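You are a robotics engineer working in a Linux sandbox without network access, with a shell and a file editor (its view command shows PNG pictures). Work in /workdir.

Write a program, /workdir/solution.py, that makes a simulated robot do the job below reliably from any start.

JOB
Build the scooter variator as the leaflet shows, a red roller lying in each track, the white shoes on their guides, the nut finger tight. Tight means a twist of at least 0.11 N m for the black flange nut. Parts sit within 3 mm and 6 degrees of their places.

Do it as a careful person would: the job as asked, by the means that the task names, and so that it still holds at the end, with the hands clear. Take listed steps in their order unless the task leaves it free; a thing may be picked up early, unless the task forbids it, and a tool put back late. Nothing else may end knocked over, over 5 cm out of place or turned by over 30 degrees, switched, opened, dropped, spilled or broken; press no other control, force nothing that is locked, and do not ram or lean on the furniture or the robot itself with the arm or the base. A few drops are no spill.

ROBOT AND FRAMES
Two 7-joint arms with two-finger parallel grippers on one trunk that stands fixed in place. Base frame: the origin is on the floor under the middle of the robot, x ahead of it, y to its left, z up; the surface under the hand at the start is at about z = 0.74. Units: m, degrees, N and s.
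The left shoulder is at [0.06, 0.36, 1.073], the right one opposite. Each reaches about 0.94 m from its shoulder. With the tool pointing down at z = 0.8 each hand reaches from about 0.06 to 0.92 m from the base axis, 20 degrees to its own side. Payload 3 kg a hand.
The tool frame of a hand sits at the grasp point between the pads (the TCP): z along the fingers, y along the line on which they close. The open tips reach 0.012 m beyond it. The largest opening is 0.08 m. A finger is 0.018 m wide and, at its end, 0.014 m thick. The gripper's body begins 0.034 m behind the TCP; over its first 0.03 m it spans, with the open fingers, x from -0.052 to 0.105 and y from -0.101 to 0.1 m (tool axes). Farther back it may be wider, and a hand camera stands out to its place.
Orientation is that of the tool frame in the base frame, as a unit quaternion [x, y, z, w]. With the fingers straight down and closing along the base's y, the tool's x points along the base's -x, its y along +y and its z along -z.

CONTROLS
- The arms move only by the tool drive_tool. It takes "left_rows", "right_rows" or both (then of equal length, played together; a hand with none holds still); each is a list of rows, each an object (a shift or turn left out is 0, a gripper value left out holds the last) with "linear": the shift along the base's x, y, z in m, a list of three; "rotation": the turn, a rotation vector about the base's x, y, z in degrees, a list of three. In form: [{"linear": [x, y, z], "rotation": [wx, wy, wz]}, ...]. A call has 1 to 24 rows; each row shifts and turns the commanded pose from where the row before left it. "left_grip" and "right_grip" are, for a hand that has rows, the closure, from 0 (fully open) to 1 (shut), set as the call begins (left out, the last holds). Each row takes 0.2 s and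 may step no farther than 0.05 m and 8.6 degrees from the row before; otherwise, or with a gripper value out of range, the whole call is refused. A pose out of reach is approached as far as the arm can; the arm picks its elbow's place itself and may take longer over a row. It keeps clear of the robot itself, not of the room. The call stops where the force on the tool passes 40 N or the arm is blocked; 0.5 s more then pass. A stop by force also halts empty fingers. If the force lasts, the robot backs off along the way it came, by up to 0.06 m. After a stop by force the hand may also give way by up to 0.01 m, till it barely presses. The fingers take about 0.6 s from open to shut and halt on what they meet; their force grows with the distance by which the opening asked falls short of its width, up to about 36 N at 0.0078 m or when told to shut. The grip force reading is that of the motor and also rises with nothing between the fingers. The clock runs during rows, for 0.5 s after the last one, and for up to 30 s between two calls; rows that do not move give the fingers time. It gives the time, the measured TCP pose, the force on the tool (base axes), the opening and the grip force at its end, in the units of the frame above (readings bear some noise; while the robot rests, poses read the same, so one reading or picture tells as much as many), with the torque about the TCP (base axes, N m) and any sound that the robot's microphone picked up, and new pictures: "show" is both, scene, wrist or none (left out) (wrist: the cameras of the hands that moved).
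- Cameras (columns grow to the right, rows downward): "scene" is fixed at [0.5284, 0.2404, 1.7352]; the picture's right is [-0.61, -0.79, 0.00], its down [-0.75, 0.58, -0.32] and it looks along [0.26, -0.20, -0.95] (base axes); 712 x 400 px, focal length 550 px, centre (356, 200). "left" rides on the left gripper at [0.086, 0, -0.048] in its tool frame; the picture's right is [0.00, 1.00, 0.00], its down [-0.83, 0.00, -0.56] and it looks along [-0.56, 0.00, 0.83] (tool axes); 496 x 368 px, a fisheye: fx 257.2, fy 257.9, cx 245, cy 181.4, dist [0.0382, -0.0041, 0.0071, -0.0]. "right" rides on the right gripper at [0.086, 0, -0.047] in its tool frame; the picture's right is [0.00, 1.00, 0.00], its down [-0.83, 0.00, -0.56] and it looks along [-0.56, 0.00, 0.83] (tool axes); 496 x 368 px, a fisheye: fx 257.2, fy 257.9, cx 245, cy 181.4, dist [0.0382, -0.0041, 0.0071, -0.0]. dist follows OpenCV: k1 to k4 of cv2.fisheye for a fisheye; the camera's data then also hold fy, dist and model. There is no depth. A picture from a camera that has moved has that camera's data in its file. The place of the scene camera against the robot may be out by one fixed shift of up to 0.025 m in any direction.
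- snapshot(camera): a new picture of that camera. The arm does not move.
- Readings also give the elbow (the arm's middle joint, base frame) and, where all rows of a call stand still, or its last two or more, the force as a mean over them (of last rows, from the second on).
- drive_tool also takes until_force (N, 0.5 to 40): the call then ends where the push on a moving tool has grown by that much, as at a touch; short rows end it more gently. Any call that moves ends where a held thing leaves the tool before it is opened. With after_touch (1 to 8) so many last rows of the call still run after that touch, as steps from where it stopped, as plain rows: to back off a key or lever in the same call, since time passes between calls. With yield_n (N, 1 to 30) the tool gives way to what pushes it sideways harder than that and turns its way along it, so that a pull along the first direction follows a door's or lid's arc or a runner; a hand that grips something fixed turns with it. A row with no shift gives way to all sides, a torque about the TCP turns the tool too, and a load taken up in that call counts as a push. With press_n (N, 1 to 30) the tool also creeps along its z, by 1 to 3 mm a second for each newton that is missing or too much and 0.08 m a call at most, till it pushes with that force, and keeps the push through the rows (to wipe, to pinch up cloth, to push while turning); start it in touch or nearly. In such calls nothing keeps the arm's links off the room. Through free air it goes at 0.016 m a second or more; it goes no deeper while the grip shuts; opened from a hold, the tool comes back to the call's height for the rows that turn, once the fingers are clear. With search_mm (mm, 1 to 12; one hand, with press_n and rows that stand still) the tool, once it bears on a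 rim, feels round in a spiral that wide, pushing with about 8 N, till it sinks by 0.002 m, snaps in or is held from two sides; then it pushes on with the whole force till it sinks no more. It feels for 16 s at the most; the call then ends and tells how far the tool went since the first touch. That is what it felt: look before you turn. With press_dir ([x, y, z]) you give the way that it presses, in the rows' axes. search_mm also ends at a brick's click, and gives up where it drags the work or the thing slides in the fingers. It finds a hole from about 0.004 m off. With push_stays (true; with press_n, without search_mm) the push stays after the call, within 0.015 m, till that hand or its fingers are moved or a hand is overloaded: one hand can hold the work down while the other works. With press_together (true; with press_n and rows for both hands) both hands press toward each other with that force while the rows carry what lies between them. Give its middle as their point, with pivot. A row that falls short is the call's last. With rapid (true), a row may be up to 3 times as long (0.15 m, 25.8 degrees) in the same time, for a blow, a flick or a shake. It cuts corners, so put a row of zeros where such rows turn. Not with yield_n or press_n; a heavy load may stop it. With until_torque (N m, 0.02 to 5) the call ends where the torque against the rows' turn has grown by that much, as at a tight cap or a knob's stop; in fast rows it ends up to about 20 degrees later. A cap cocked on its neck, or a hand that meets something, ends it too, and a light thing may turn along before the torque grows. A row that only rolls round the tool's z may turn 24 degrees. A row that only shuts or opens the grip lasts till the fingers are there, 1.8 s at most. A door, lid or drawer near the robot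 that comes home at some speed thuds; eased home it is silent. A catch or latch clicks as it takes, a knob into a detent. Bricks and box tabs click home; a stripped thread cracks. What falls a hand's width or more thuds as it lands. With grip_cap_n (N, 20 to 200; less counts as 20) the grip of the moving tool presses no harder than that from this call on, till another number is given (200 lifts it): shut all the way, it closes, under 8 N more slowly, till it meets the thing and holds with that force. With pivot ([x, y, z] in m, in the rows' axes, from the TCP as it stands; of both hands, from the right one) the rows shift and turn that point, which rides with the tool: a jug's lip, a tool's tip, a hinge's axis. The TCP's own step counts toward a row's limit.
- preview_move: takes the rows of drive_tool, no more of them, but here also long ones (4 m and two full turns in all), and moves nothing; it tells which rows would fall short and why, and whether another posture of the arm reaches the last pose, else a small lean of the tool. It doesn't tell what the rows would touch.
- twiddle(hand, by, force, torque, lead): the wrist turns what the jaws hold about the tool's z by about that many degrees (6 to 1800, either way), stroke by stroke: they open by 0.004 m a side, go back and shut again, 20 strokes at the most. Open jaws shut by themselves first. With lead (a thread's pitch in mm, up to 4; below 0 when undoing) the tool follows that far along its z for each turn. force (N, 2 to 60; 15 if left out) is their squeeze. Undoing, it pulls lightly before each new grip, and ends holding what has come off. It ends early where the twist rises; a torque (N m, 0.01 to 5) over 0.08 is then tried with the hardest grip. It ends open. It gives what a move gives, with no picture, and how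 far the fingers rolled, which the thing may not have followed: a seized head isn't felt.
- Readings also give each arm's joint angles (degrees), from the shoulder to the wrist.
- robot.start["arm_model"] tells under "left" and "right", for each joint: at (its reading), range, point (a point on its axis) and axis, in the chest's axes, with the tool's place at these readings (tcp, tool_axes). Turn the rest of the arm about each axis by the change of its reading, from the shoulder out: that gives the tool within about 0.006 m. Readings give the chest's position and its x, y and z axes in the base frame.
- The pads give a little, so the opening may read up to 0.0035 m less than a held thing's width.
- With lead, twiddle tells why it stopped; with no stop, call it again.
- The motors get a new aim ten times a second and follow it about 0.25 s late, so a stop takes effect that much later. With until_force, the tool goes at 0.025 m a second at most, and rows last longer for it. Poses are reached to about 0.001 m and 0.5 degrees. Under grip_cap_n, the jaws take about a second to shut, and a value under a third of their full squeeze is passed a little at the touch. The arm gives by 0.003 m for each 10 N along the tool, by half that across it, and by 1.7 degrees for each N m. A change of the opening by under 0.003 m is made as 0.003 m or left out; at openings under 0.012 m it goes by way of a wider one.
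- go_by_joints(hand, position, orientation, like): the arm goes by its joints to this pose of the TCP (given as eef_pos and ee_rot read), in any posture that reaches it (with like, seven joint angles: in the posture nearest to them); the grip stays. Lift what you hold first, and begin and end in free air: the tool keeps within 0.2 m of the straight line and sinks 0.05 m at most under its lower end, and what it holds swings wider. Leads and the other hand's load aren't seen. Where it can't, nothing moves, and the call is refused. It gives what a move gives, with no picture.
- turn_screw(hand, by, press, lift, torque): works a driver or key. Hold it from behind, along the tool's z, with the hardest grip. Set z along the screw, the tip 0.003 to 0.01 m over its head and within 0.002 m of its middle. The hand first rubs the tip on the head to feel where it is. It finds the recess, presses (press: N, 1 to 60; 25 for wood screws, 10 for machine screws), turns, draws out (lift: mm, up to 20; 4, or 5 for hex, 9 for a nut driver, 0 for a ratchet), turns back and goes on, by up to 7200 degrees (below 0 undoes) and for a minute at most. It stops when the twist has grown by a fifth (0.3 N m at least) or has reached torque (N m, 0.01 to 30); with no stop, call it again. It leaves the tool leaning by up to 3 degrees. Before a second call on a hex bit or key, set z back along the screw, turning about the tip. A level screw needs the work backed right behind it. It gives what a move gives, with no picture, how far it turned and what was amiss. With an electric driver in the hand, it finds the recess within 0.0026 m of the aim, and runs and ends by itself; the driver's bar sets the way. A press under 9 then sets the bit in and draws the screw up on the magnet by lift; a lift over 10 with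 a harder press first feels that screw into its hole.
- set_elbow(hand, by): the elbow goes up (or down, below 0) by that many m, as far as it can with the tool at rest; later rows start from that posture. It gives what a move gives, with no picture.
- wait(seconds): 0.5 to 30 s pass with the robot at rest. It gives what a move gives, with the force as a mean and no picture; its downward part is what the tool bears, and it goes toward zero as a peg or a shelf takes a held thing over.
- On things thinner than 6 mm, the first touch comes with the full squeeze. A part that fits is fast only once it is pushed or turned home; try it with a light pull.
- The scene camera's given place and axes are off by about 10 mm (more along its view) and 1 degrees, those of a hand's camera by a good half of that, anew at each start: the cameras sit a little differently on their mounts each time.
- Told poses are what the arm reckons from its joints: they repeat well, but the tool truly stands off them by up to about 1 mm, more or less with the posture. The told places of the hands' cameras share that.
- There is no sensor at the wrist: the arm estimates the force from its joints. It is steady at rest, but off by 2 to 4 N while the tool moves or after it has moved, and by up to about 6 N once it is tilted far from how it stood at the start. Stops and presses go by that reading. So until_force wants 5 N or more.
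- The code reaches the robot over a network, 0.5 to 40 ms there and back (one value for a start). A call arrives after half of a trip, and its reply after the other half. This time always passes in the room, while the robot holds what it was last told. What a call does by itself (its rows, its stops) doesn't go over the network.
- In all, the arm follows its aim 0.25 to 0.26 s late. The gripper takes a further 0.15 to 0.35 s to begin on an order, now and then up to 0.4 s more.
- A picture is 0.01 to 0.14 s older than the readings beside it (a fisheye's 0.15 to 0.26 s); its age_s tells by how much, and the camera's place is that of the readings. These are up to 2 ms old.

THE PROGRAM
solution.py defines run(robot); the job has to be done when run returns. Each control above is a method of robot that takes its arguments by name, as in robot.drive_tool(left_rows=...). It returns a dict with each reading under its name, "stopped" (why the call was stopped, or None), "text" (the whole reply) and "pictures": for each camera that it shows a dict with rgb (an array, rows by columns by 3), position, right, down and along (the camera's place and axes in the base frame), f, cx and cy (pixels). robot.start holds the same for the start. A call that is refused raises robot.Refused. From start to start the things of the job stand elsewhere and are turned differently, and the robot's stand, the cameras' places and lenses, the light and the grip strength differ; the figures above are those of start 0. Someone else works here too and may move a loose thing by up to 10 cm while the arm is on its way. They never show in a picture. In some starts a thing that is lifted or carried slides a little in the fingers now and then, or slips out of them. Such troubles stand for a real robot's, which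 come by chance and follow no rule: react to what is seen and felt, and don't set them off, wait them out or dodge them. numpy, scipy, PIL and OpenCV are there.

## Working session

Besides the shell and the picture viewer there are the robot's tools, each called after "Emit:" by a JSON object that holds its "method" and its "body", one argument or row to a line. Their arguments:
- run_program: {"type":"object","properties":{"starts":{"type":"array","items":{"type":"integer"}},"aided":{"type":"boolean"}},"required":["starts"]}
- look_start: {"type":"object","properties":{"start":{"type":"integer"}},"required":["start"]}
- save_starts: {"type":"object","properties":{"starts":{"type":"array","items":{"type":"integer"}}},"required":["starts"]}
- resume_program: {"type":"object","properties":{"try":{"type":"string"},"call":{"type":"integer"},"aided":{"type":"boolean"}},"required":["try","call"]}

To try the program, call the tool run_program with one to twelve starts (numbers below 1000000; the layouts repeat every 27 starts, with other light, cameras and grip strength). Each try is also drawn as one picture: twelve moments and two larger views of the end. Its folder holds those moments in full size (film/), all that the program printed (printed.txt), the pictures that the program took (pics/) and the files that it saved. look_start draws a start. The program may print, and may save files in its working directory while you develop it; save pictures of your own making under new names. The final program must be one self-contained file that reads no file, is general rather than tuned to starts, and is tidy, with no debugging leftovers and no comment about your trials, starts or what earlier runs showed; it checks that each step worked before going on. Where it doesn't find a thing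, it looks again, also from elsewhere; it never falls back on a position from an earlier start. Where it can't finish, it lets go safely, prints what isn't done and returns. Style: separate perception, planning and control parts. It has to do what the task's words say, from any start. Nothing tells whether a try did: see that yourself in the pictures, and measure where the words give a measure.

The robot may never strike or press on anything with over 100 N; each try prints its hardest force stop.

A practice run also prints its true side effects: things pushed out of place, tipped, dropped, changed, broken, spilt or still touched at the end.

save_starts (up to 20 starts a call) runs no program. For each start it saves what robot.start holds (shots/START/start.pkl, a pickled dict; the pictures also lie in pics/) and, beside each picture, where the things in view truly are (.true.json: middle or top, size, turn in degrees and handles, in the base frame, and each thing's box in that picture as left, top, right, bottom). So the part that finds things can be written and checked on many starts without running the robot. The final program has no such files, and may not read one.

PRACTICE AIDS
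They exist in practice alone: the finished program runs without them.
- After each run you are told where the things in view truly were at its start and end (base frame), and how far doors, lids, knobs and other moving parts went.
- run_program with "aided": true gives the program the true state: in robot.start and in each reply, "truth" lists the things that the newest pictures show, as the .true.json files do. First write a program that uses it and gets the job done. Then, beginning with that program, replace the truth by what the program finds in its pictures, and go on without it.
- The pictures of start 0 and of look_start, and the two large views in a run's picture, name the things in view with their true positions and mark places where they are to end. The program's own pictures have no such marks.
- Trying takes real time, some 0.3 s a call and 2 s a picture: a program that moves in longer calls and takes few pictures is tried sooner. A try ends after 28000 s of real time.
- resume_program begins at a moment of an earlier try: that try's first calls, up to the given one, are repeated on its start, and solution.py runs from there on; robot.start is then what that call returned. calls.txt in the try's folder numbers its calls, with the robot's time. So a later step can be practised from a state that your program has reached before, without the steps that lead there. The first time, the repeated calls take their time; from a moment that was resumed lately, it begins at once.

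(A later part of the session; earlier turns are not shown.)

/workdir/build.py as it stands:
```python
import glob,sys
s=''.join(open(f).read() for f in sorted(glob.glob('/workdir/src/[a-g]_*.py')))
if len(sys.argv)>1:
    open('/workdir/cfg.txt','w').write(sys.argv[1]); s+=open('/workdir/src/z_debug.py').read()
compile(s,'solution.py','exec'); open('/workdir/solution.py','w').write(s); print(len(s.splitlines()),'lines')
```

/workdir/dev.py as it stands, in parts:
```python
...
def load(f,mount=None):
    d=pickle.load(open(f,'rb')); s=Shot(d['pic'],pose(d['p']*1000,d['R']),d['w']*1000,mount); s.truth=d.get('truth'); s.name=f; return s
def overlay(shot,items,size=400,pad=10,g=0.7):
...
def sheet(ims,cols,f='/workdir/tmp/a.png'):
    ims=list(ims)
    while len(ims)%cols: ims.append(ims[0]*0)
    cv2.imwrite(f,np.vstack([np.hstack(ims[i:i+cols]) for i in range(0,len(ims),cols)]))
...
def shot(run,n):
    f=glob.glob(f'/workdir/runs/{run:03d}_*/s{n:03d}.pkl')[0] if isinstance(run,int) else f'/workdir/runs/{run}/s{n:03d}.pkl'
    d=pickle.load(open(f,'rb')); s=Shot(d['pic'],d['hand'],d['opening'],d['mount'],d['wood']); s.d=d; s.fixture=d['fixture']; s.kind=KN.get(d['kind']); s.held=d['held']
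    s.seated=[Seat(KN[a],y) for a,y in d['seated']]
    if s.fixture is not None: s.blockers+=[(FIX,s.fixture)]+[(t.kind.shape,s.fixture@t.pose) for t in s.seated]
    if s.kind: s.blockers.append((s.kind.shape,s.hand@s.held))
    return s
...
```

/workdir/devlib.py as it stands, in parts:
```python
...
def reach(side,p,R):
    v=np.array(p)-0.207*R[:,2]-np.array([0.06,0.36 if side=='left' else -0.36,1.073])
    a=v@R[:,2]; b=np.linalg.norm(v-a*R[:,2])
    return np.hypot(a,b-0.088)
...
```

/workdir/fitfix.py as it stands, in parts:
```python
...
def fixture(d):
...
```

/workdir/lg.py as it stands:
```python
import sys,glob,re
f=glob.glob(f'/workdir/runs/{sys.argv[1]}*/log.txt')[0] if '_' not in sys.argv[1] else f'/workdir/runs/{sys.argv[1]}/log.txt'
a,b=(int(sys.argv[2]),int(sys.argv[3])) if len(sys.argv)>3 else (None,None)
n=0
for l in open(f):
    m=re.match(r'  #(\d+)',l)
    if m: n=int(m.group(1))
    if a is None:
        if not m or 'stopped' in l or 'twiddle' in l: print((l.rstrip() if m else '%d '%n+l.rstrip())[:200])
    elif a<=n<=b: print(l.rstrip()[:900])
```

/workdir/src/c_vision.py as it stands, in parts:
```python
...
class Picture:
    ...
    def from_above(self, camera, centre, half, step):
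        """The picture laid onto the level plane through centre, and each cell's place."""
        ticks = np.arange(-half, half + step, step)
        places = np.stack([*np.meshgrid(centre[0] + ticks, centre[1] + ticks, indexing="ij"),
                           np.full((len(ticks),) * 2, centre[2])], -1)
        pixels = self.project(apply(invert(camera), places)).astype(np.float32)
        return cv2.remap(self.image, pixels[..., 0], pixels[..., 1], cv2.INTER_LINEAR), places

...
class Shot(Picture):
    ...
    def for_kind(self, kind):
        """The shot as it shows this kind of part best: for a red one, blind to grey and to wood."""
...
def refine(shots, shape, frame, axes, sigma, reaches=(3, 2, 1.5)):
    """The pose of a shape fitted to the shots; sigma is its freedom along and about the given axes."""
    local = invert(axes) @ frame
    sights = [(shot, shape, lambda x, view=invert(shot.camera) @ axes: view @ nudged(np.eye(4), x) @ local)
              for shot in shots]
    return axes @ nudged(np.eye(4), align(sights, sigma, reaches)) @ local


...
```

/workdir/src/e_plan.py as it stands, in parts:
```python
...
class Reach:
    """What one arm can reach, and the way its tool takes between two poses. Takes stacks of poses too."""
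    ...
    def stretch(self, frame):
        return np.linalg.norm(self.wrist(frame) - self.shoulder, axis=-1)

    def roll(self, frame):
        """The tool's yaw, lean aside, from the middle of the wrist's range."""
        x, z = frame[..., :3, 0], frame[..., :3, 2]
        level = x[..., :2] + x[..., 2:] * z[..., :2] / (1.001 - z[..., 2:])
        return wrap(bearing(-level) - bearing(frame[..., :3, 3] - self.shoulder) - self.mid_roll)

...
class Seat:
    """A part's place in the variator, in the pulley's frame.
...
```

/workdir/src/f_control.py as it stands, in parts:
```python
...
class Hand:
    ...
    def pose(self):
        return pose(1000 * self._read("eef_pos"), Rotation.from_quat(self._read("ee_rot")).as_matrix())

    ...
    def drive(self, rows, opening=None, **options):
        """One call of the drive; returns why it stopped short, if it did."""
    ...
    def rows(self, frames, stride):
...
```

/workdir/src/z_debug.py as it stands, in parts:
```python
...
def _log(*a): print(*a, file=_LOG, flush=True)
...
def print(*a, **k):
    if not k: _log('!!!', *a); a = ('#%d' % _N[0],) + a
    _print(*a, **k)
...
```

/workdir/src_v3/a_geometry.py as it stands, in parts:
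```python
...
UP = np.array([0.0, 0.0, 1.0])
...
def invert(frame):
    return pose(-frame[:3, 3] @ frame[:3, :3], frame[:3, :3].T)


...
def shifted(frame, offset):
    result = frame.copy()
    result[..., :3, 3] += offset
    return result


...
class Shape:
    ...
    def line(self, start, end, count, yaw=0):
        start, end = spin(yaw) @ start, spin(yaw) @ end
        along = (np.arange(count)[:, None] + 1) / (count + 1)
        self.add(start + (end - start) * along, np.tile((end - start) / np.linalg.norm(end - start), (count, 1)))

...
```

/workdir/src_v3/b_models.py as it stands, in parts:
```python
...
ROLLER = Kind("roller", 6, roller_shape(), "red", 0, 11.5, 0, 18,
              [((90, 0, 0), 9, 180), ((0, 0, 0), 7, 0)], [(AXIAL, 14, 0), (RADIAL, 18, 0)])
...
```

View /workdir/tmp/a.png

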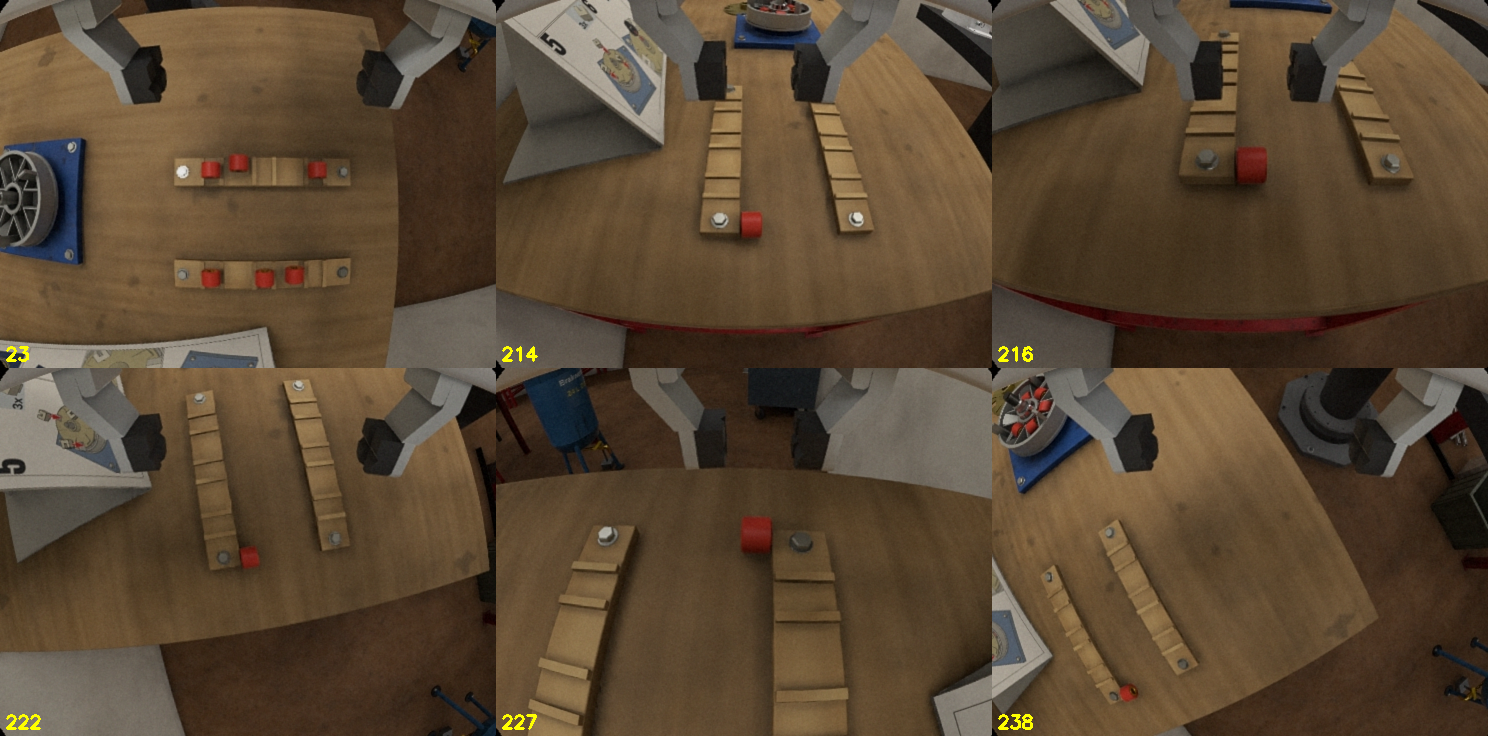

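```bash
cd /workdir; python lg.py 022_start10 311 318 | cut -c1-260; python lg.py 022_start10 85 96 | cut -c1-200;  python lg.py 022_start10 176 192 | cut -c1-200
```

```text
  #311 l 1 show=wrist | 820.4 59.8 835.0 F -1.4 0.4 2.0 w17.2
 in hand -0.0 -0.0 -0.0 / 0.0 0.0 -0.0 0.87 true 1.7 0.1 -0.5 yaw 0
 fixture -0.6 -0.1 0.2 / 0.0 -0.0 0.0 0.72
  #312 l 2 | 822.4 59.4 831.8 F 0.1 -0.7 2.7 w17.2
  #313 l 2 | 821.3 60.4 831.9 F 0.4 -1.2 0.7 w17.2
  #314 l 6 til_force=7 | 822.0 59.6 818.4 F 3.3 -1.9 1.0 w17.2 stopped in row 5 (left hand): the force on the tool changed by as much as was asked; the c
  #315 l 2 press_n=10 search_mm=2 | 822.2 59.4 810.8 F 13.1 -2.0 6.7 w17.2
  #316 l 3 left_grip=0.71 | 822.4 59.1 812.0 F 1.2 -0.6 0.9 w23.2
  #317 l 3 | 818.1 59.4 850.2 F 0.1 -0.7 1.0 w23.2
!!! Setback: the left hand fell short of its aim.
=== recover shoe 0 call 317 clock 610.5
  #318 l 3 left_grip=0.64 | 818.2 59.4 850.2 F 0.0 -0.7 1.0 w29.2
  #85 l 6 til_force=8 | 754.0 384.7 766.9 F 0.0 0.5 1.0 w26.0
  #86 l 4 left_grip=1.0 | 753.9 384.7 766.8 F 0.0 0.5 0.9 w13.2
  #87 l 1 show=wrist | 753.9 384.7 766.8 F 0.0 0.4 0.8 w13.2
 gripped -1.9 0.1 -0.0 / -0.0 0.0 0.1 0.66 true 0.6 -2.3 0.4 yaw -90
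  #88 l 2 | 754.1 384.5 785.2 F 0.8 0.3 0.6 w13.2
  #89 l 24 | 767.9 235.2 788.2 F -0.5 0.5 1.8 w0.0 stopped in row 13 (left hand): the held thing left the tool; the commanded pose is now the
!!! Setback: the roller slipped out of the fingers.
=== recover roller 90 call 89 clock 177.3
  #90 l 3 left_grip=0.7 | 767.9 235.5 788.0 F 0.2 0.3 1.9 w24.0
  #91 l 2 | 768.1 235.5 818.2 F 0.3 0.6 -0.4 w24.0
  #92 l 17 left_grip=0.0 | 774.3 281.4 882.8 F -0.9 -0.8 2.1 w80.0
  #93 l 1 show=wrist | 774.4 281.4 882.9 F -0.8 -0.8 2.1 w80.0
inspect 767.9 235.2 788.2 230
known: rol(854,280,757)0.74 rol(765,354,757)0.83 rol(854,330,757)0.76 rol(857,380,757)0.75 nut(716,-180,746)0.75 sho(658,-73,750)0.65 sho(673,-150,750)0.66 sho(662,-209,750)0.59 ram(898,-91,743)0.74 r
pick left roller 0 764.6 353.9 756.8 w14 yaw -88 tilt 0 cant 0 skew 0 off 4 stretch 625
  #94 l 24 left_grip=0.68 | 764.5 341.5 871.5 F 1.4 -1.0 2.2 w26.0
  #95 l 5 left_grip=0.68 | 763.8 349.5 871.3 F 0.9 -0.8 0.7 w26.0
  #96 l 1 show=wrist | 763.8 349.5 871.5 F 1.0 -0.9 0.7 w26.0
  #176 l 1 show=wrist | 762.8 18.1 862.4 F 0.8 -2.3 0.8 w80.0
 fixture 0.1 0.2 0.1 / 0.1 -0.0 0.0 0.83
 check roller 270 2 True 0.57 0.1 0.2 -0.0 / 0.0 -0.0 0.3 true 1.1 -0.0 0.2 yaw 90
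=== fit roller 330 call 176 clock 320.8
pick left roller 0 918.9 183.2 756.8 w14 yaw -203 tilt 44 cant 0 skew 10 off 0 stretch 702
  #177 l 20 left_grip=0.65 | 848.6 214.5 840.5 F -0.2 -1.5 2.4 w28.0
  #178 l 1 show=wrist | 848.7 214.5 840.6 F -0.1 -1.5 2.4 w28.0
  #179 l 3 | 888.6 195.8 795.8 F -0.2 -0.1 3.2 w28.0
  #180 l 1 show=wrist | 888.8 195.9 796.0 F -0.4 0.0 3.2 w28.0
 seen roller 0 925.1 182.6 748.8 0.84 true 0.9 0.4 0.2 yaw 151
pick left roller 0 925.1 182.6 748.8 w14 yaw -200 tilt 44 cant 0 skew 10 off 0 stretch 710
  #181 l 4 left_grip=0.65 | 853.2 208.9 832.8 F -0.2 -0.5 1.9 w28.0
  #182 l 1 show=wrist | 853.1 208.6 832.8 F -0.1 -0.9 2.1 w28.0
  #183 l 3 | 894.4 193.7 787.7 F -0.8 -0.7 2.0 w28.0
  #184 l 1 show=wrist | 894.2 193.6 787.7 F -1.4 -1.0 1.1 w28.0
 seen roller 0 925.0 182.6 748.8 0.86 true 1.0 0.4 0.2 yaw 151
  #185 l 2 | 905.7 188.9 774.3 F 0.7 -1.6 1.7 w28.0
  #186 l 6 til_force=8 | 921.5 184.0 758.6 F -1.1 -1.4 1.4 w28.0
  #187 l 2 | 921.5 183.9 757.3 F -0.5 -1.9 1.9 w28.0
  #188 l 4 left_grip=1.0 | 921.5 183.9 757.3 F -0.6 -1.8 1.8 w13.2
  #189 l 2 | 921.8 183.9 775.2 F -0.8 -1.2 1.0 w13.2
put left roller 0 799.8 203.9 748.8
  #190 l 15 | 802.7 205.0 773.9 F 1.1 0.1 1.7 w13.2
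  #191 l 10 til_force=6 | 803.0 205.8 758.4 F 0.1 0.2 1.1 w13.2 stopped in row 10 (left hand): the force on the tool changed by as much as was asked; the
  #192 l 3 left_grip=0.69 | 803.0 205.8 758.4 F -0.1 0.0 0.6 w25.2
```

```bash
cd /workdir; python - <<'EOF'
from dev import *
ims=[]
for n in (222,227,216,238):
    s=shot('022_start9',n); im,pl=s.from_above(s.camera,np.array([805,330,748.9]),115,0.5)
    im=np.clip(im[::-1,::-1,::-1]*1.5,0,255).astype(np.uint8).copy()
    for y in range(220,441,10): cv2.line(im,(int((445-y)*2),0),(int((445-y)*2),12 if y%50==30 else 5),(0,255,255))
    for x in range(700,921,10): cv2.line(im,(0,int((920-x)*2)),(12 if x%50==0 else 5,int((920-x)*2)),(0,255,255))
    ims.append(im)
sheet(ims[:2],2)
EOF
```

```text
(no output)
```

View /workdir/tmp/a.png

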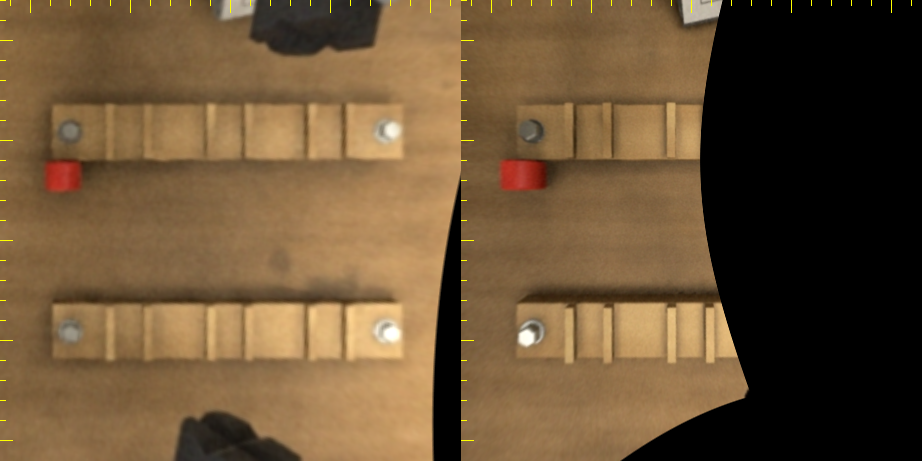

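```bash
cd /workdir; python - <<'EOF'
from dev import *
ims=[];ims2=[]
for run,n,y in (('022_start8',186,270),('022_start8',188,270),('022_start8',219,270),('022_start10',240,270),('022_start10',240,330)):
    s=shot(run,n); s.hand=s.fixture@invert(refine([s],FIX,s.fixture,s.fixture@pose((0,0,50)),[1,1,.7,.15,.15,.3]))@s.hand
    f=s.fixture@Seat(ROLLER,y).pose
    ims.append(overlay(s,[(ROLLER.shape,f)],280,25)); r=s.for_kind(ROLLER); r=copy.copy(r); r.rgb=np.clip(r.image,0,255).astype(np.uint8); ims2.append(overlay(r,[(ROLLER.shape,f)],280,25,1))
sheet(ims+ims2,5)
s=shot('022_start10',311); R=Reach('left',np.array([0,0,1073.])); print(R.stretch(s.hand),R.roll(s.hand),s.hand[:3,2],R.stretch(shifted(s.hand,22*UP)))
EOF
```

```text
692.7051730045876 -113.67752506318789 [ 0.21  0.   -0.98] 691.3985759050544
```

View /workdir/tmp/a.png

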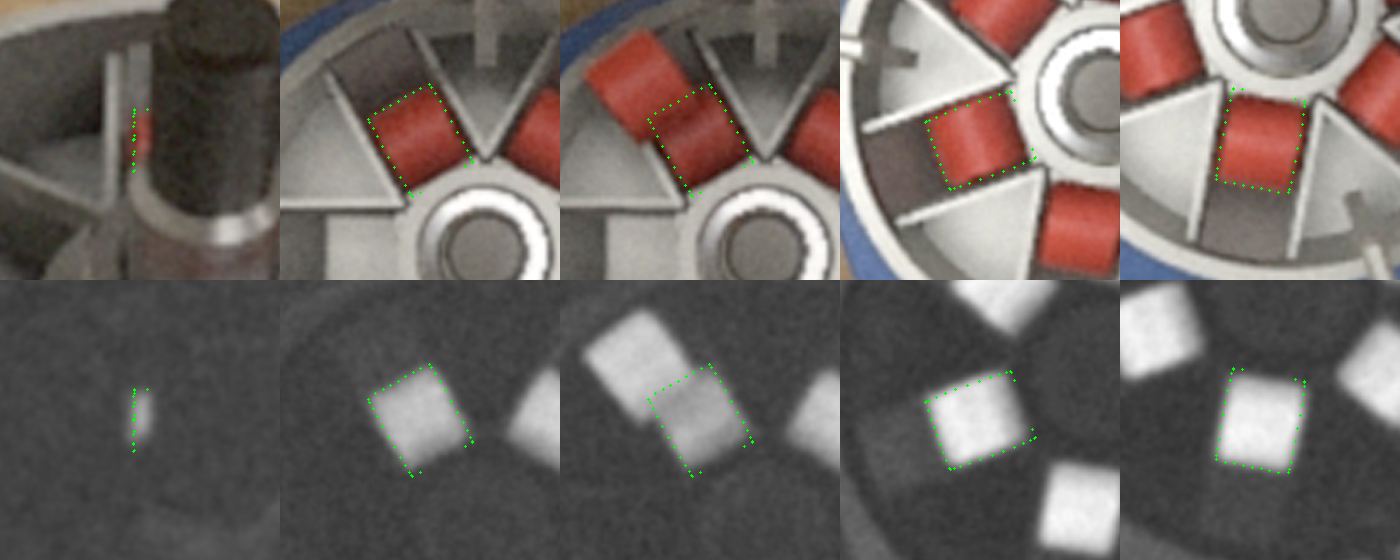

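```bash
cd /workdir; cat > hook5.py <<'EOF'
def hook(job):
    h = job.fitter; R = job.robot
    _log([ (j['range']) for j in R.start['arm_model']['left']['joints']] if 'arm_model' in R.start else list(R.start))
    def st(t): _log(t, h.reply['left_joint angles'], h.reply['left_elbow'], 'stretch %.0f roll %.0f' % (h.reach.stretch(h.pose), h.reach.roll(h.pose)))
    h.drive([h.STILL]); st('at'); p = h.pose
    _log(R._r.preview_move(left_rows=h.rows([shifted(p, 45 * UP)], 40))['text'][:500])
    h.drive(h.rows([shifted(p, 45 * UP)], 40)); st('up'); _log(h.reply['text'][-500:])
    h.drive(h.rows([shifted(p, 45 * UP)], 40)); st('again')
    h.reply = R.set_elbow(hand='left', by=0.1); st('elbow')
    h.drive(h.rows([shifted(p, 45 * UP)], 40)); st('again')
    raise SystemExit
EOF
python build.py "{'cp':'runs/022_start10/cp298.pkl','hook':'hook5.py'}"; python -c "
import pickle;d=pickle.load(open('/workdir/shots/0/start.pkl','rb'));m=d['arm_model']['left'];print([j['range'] for j in (m['joints'] if 'joints' in m else [])] or m)" | cut -c1-600
```

```text
1937 lines
{'at': [3.33, -10.78, 3.66, 128.14, 0.74, 62.66, 6.52], 'range': [[-164.0, 164.0], [-99.0, 99.0], [-164.0, 164.0], [6.0, 174.0], [-164.0, 164.0], [-33.0, 179.0], [-209.0, 119.0]], 'point': [[0.06, 0.36, 0.0], [0.06, 0.36, 0.0], [0.001, 0.3634, 0.3104], [0.0814, 0.3535, 0.3258], [0.4577, 0.309, 0.2225], [0.4577, 0.309, 0.2225], [0.5451, 0.299, 0.1154]], 'axis': [[0.0, 0.0, -1.0], [0.0582, 0.9983, 0.0], [0.1867, -0.0109, -0.9824], [0.1206, 0.9926, 0.0119], [-0.8821, 0.1017, 0.4599], [0.1147, 0.9934, 0.0005], [0.0006, -0.0006, 1.0]], 'slides': [False, False, False, False, False, False, False], 't
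```

Emit:
{"method": "resume_program", "body": {
  "try": "022_start10",
  "call": 316
}}

```text
start 10: the program crashed; ended at 609 s after 2 calls; force stops 0; side effects: va plate is still touched; picture: runs/023_start10/film.png
truly, at the start (base frame, m): pulley sleeve middle [0.673, 0.036, 0.761], turned -57.0 degrees; ramp plate middle [0.898, -0.089, 0.747], turned -125.0 degrees; red roller weight middle [0.755, 0.38, 0.757], turned -90.0 degrees; red roller weight middle [0.765, 0.354, 0.757], turned -88.0 degrees; red roller weight middle [0.755, 0.28, 0.757], turned -90.0 degrees; red roller weight middle [0.858, 0.38, 0.757], turned -90.0 degrees; red roller weight middle [0.855, 0.33, 0.757], turned -90.0 degrees; red roller weight middle [0.855, 0.28, 0.757], turned -90.0 degrees; white guide shoe middle [0.657, -0.073, 0.749], turned -7.0 degrees; white guide shoe middle [0.662, -0.209, 0.749], turned 31.0 degrees; white guide shoe middle [0.673, -0.15, 0.749], turned -29.0 degrees; black flange nut middle [0.716, -0.18, 0.746], turned -107.0 degrees; black damper rubber middle [0.685, -0.492, 0.754], turned -90.0 degrees
truly, at the end (base frame, m): ramp plate middle [0.785, 0.06, 0.802], turned 30.0 degrees; red roller weight middle [0.808, 0.047, 0.778], turned 150.0 degrees; red roller weight middle [0.807, 0.073, 0.778], turned -150.0 degrees; red roller weight middle [0.762, 0.048, 0.778], turned -150.0 degrees; white guide shoe middle [0.657, -0.073, 0.749], turned -7.0 degrees; white guide shoe middle [0.662, -0.209, 0.749], turned 31.0 degrees; white guide shoe middle [0.825, 0.06, 0.798], turned -1.0 degrees; black flange nut middle [0.716, -0.18, 0.746], turned -107.0 degrees; leaflet middle [1.089, -0.059, 0.873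], turned -89.0 degrees; black damper rubber middle [0.685, -0.492, 0.754], turned -90.0 degrees; black damper rubber middle [0.685, -0.577, 0.754], turned -90.0 degrees; black damper rubber middle [0.81, -0.492, 0.754], turned -90.0 degrees; black damper rubber middle [0.81, -0.577, 0.754], turned -90.0 degrees
Traceback (most recent call last):
  File "solution.py", line 1930, in run
    try: hook(job)
         ~~~~^^^^^
  File "<string>", line 3, in hook
KeyError: 'joints'
```

```bash
cd /workdir; sed -i "/arm_model/d" hook5.py
```

```text
(no output)
```

Emit:
{"method": "resume_program", "body": {
  "try": "022_start10",
  "call": 316
}}

```text
start 10: the program ran to its end; ended at 614 s after 8 calls; force stops 0; side effects: none; picture: runs/024_start10/film.png
truly, at the start (base frame, m): pulley sleeve middle [0.673, 0.036, 0.761], turned -57.0 degrees; ramp plate middle [0.898, -0.089, 0.747], turned -125.0 degrees; red roller weight middle [0.755, 0.38, 0.757], turned -90.0 degrees; red roller weight middle [0.765, 0.354, 0.757], turned -88.0 degrees; red roller weight middle [0.755, 0.28, 0.757], turned -90.0 degrees; red roller weight middle [0.858, 0.38, 0.757], turned -90.0 degrees; red roller weight middle [0.855, 0.33, 0.757], turned -90.0 degrees; red roller weight middle [0.855, 0.28, 0.757], turned -90.0 degrees; white guide shoe middle [0.657, -0.073, 0.749], turned -7.0 degrees; white guide shoe middle [0.662, -0.209, 0.749], turned 31.0 degrees; white guide shoe middle [0.673, -0.15, 0.749], turned -29.0 degrees; black flange nut middle [0.716, -0.18, 0.746], turned -107.0 degrees; black damper rubber middle [0.685, -0.492, 0.754], turned -90.0 degrees
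truly, at the end (base frame, m): ramp plate middle [0.785, 0.06, 0.802], turned 30.0 degrees; red roller weight middle [0.808, 0.047, 0.778], turned 150.0 degrees; red roller weight middle [0.807, 0.073, 0.778], turned -150.0 degrees; red roller weight middle [0.762, 0.048, 0.778], turned -150.0 degrees; white guide shoe middle [0.657, -0.073, 0.749], turned -7.0 degrees; white guide shoe middle [0.662, -0.209, 0.749], turned 31.0 degrees; white guide shoe middle [0.824, 0.06, 0.799], turned 0.0 degrees; black flange nut middle [0.716, -0.18, 0.746], turned -107.0 degrees; leaflet middle [1.089, -0.059, 0.873], turned -89.0 degrees; black damper rubber middle [0.685, -0.492, 0.754], turned -90.0 degrees; black damper rubber middle [0.685, -0.577, 0.754], turned -90.0 degrees; black damper rubber middle [0.81, -0.492, 0.754], turned -90.0 degrees; black damper rubber middle [0.81, -0.577, 0.754], turned -90.0 degrees
```

```bash
cd /workdir; cut -c1-330 runs/024_start10/log.txt
```

```text
  #301 l 1 | 822.6 59.4 812.2 F 1.3 -0.5 1.0 w23.2 
at [2.7, 74.5, 40.8, 50.5, -50.7, 58.2, -141.9] [0.378, 0.2908, 1.0979] stretch 700 roll -115
every row is in reach
  #302 l 3 | 818.3 59.6 850.1 F 1.7 -1.3 1.4 w23.2 
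up [1.0, 69.7, 41.8, 54.4, -49.3, 60.1, -141.0] [0.377, 0.2991, 1.125] stretch 695 roll -114
lbow: [0.377, 0.2991, 1.125]
right_eef_pos: [0.4995, -0.4211, 1.0033]
right_ee_rot: [-0.001, 1.0, -0.001, 0.0]
right_force: [-1.9, 1.1, 0.1]
right_moment: [-0.12, -0.46, 0.03]
right_gripper_width: 0.0352
right_gripper_force: 0.0
right_joint angles: [-39.4, -14.7, 31.3, 143.4, 9.8, 49.6, -15.4]
right_elbow: [0.0779, -0.3189, 1.397]
left joints allow a turn about the tool's z of: [70.0, -270.0]
chest position: [0.0001, 0.0001, 1.0728]
chest axes: [[1.0, 0.0, 0.0], [0.0, 1.0, 0.0], [0.0, 0.0, 1.0]]
  #303 l 2 | 822.3 58.6 857.3 F 0.9 -0.3 0.0 w23.2 
again [2.1, 70.1, 41.6, 52.1, -49.2, 61.4, -142.1] [0.376, 0.294, 1.1229] stretch 698 roll -115
  #304 l set_elbow by=0.1 | 822.2 59.1 857.3 F 0.1 -1.9 1.2 w23.2 
elbow [9.9, 64.8, 23.4, 53.8, -30.2, 56.2, -147.3] [0.3679, 0.2728, 1.1389] stretch 698 roll -115
  #305 l 2 | 823.1 59.5 857.3 F 0.6 -1.9 1.3 w23.2 
again [9.6, 64.7, 23.6, 54.2, -30.2, 55.6, -147.3] [0.368, 0.2741, 1.1401] stretch 697 roll -115
```

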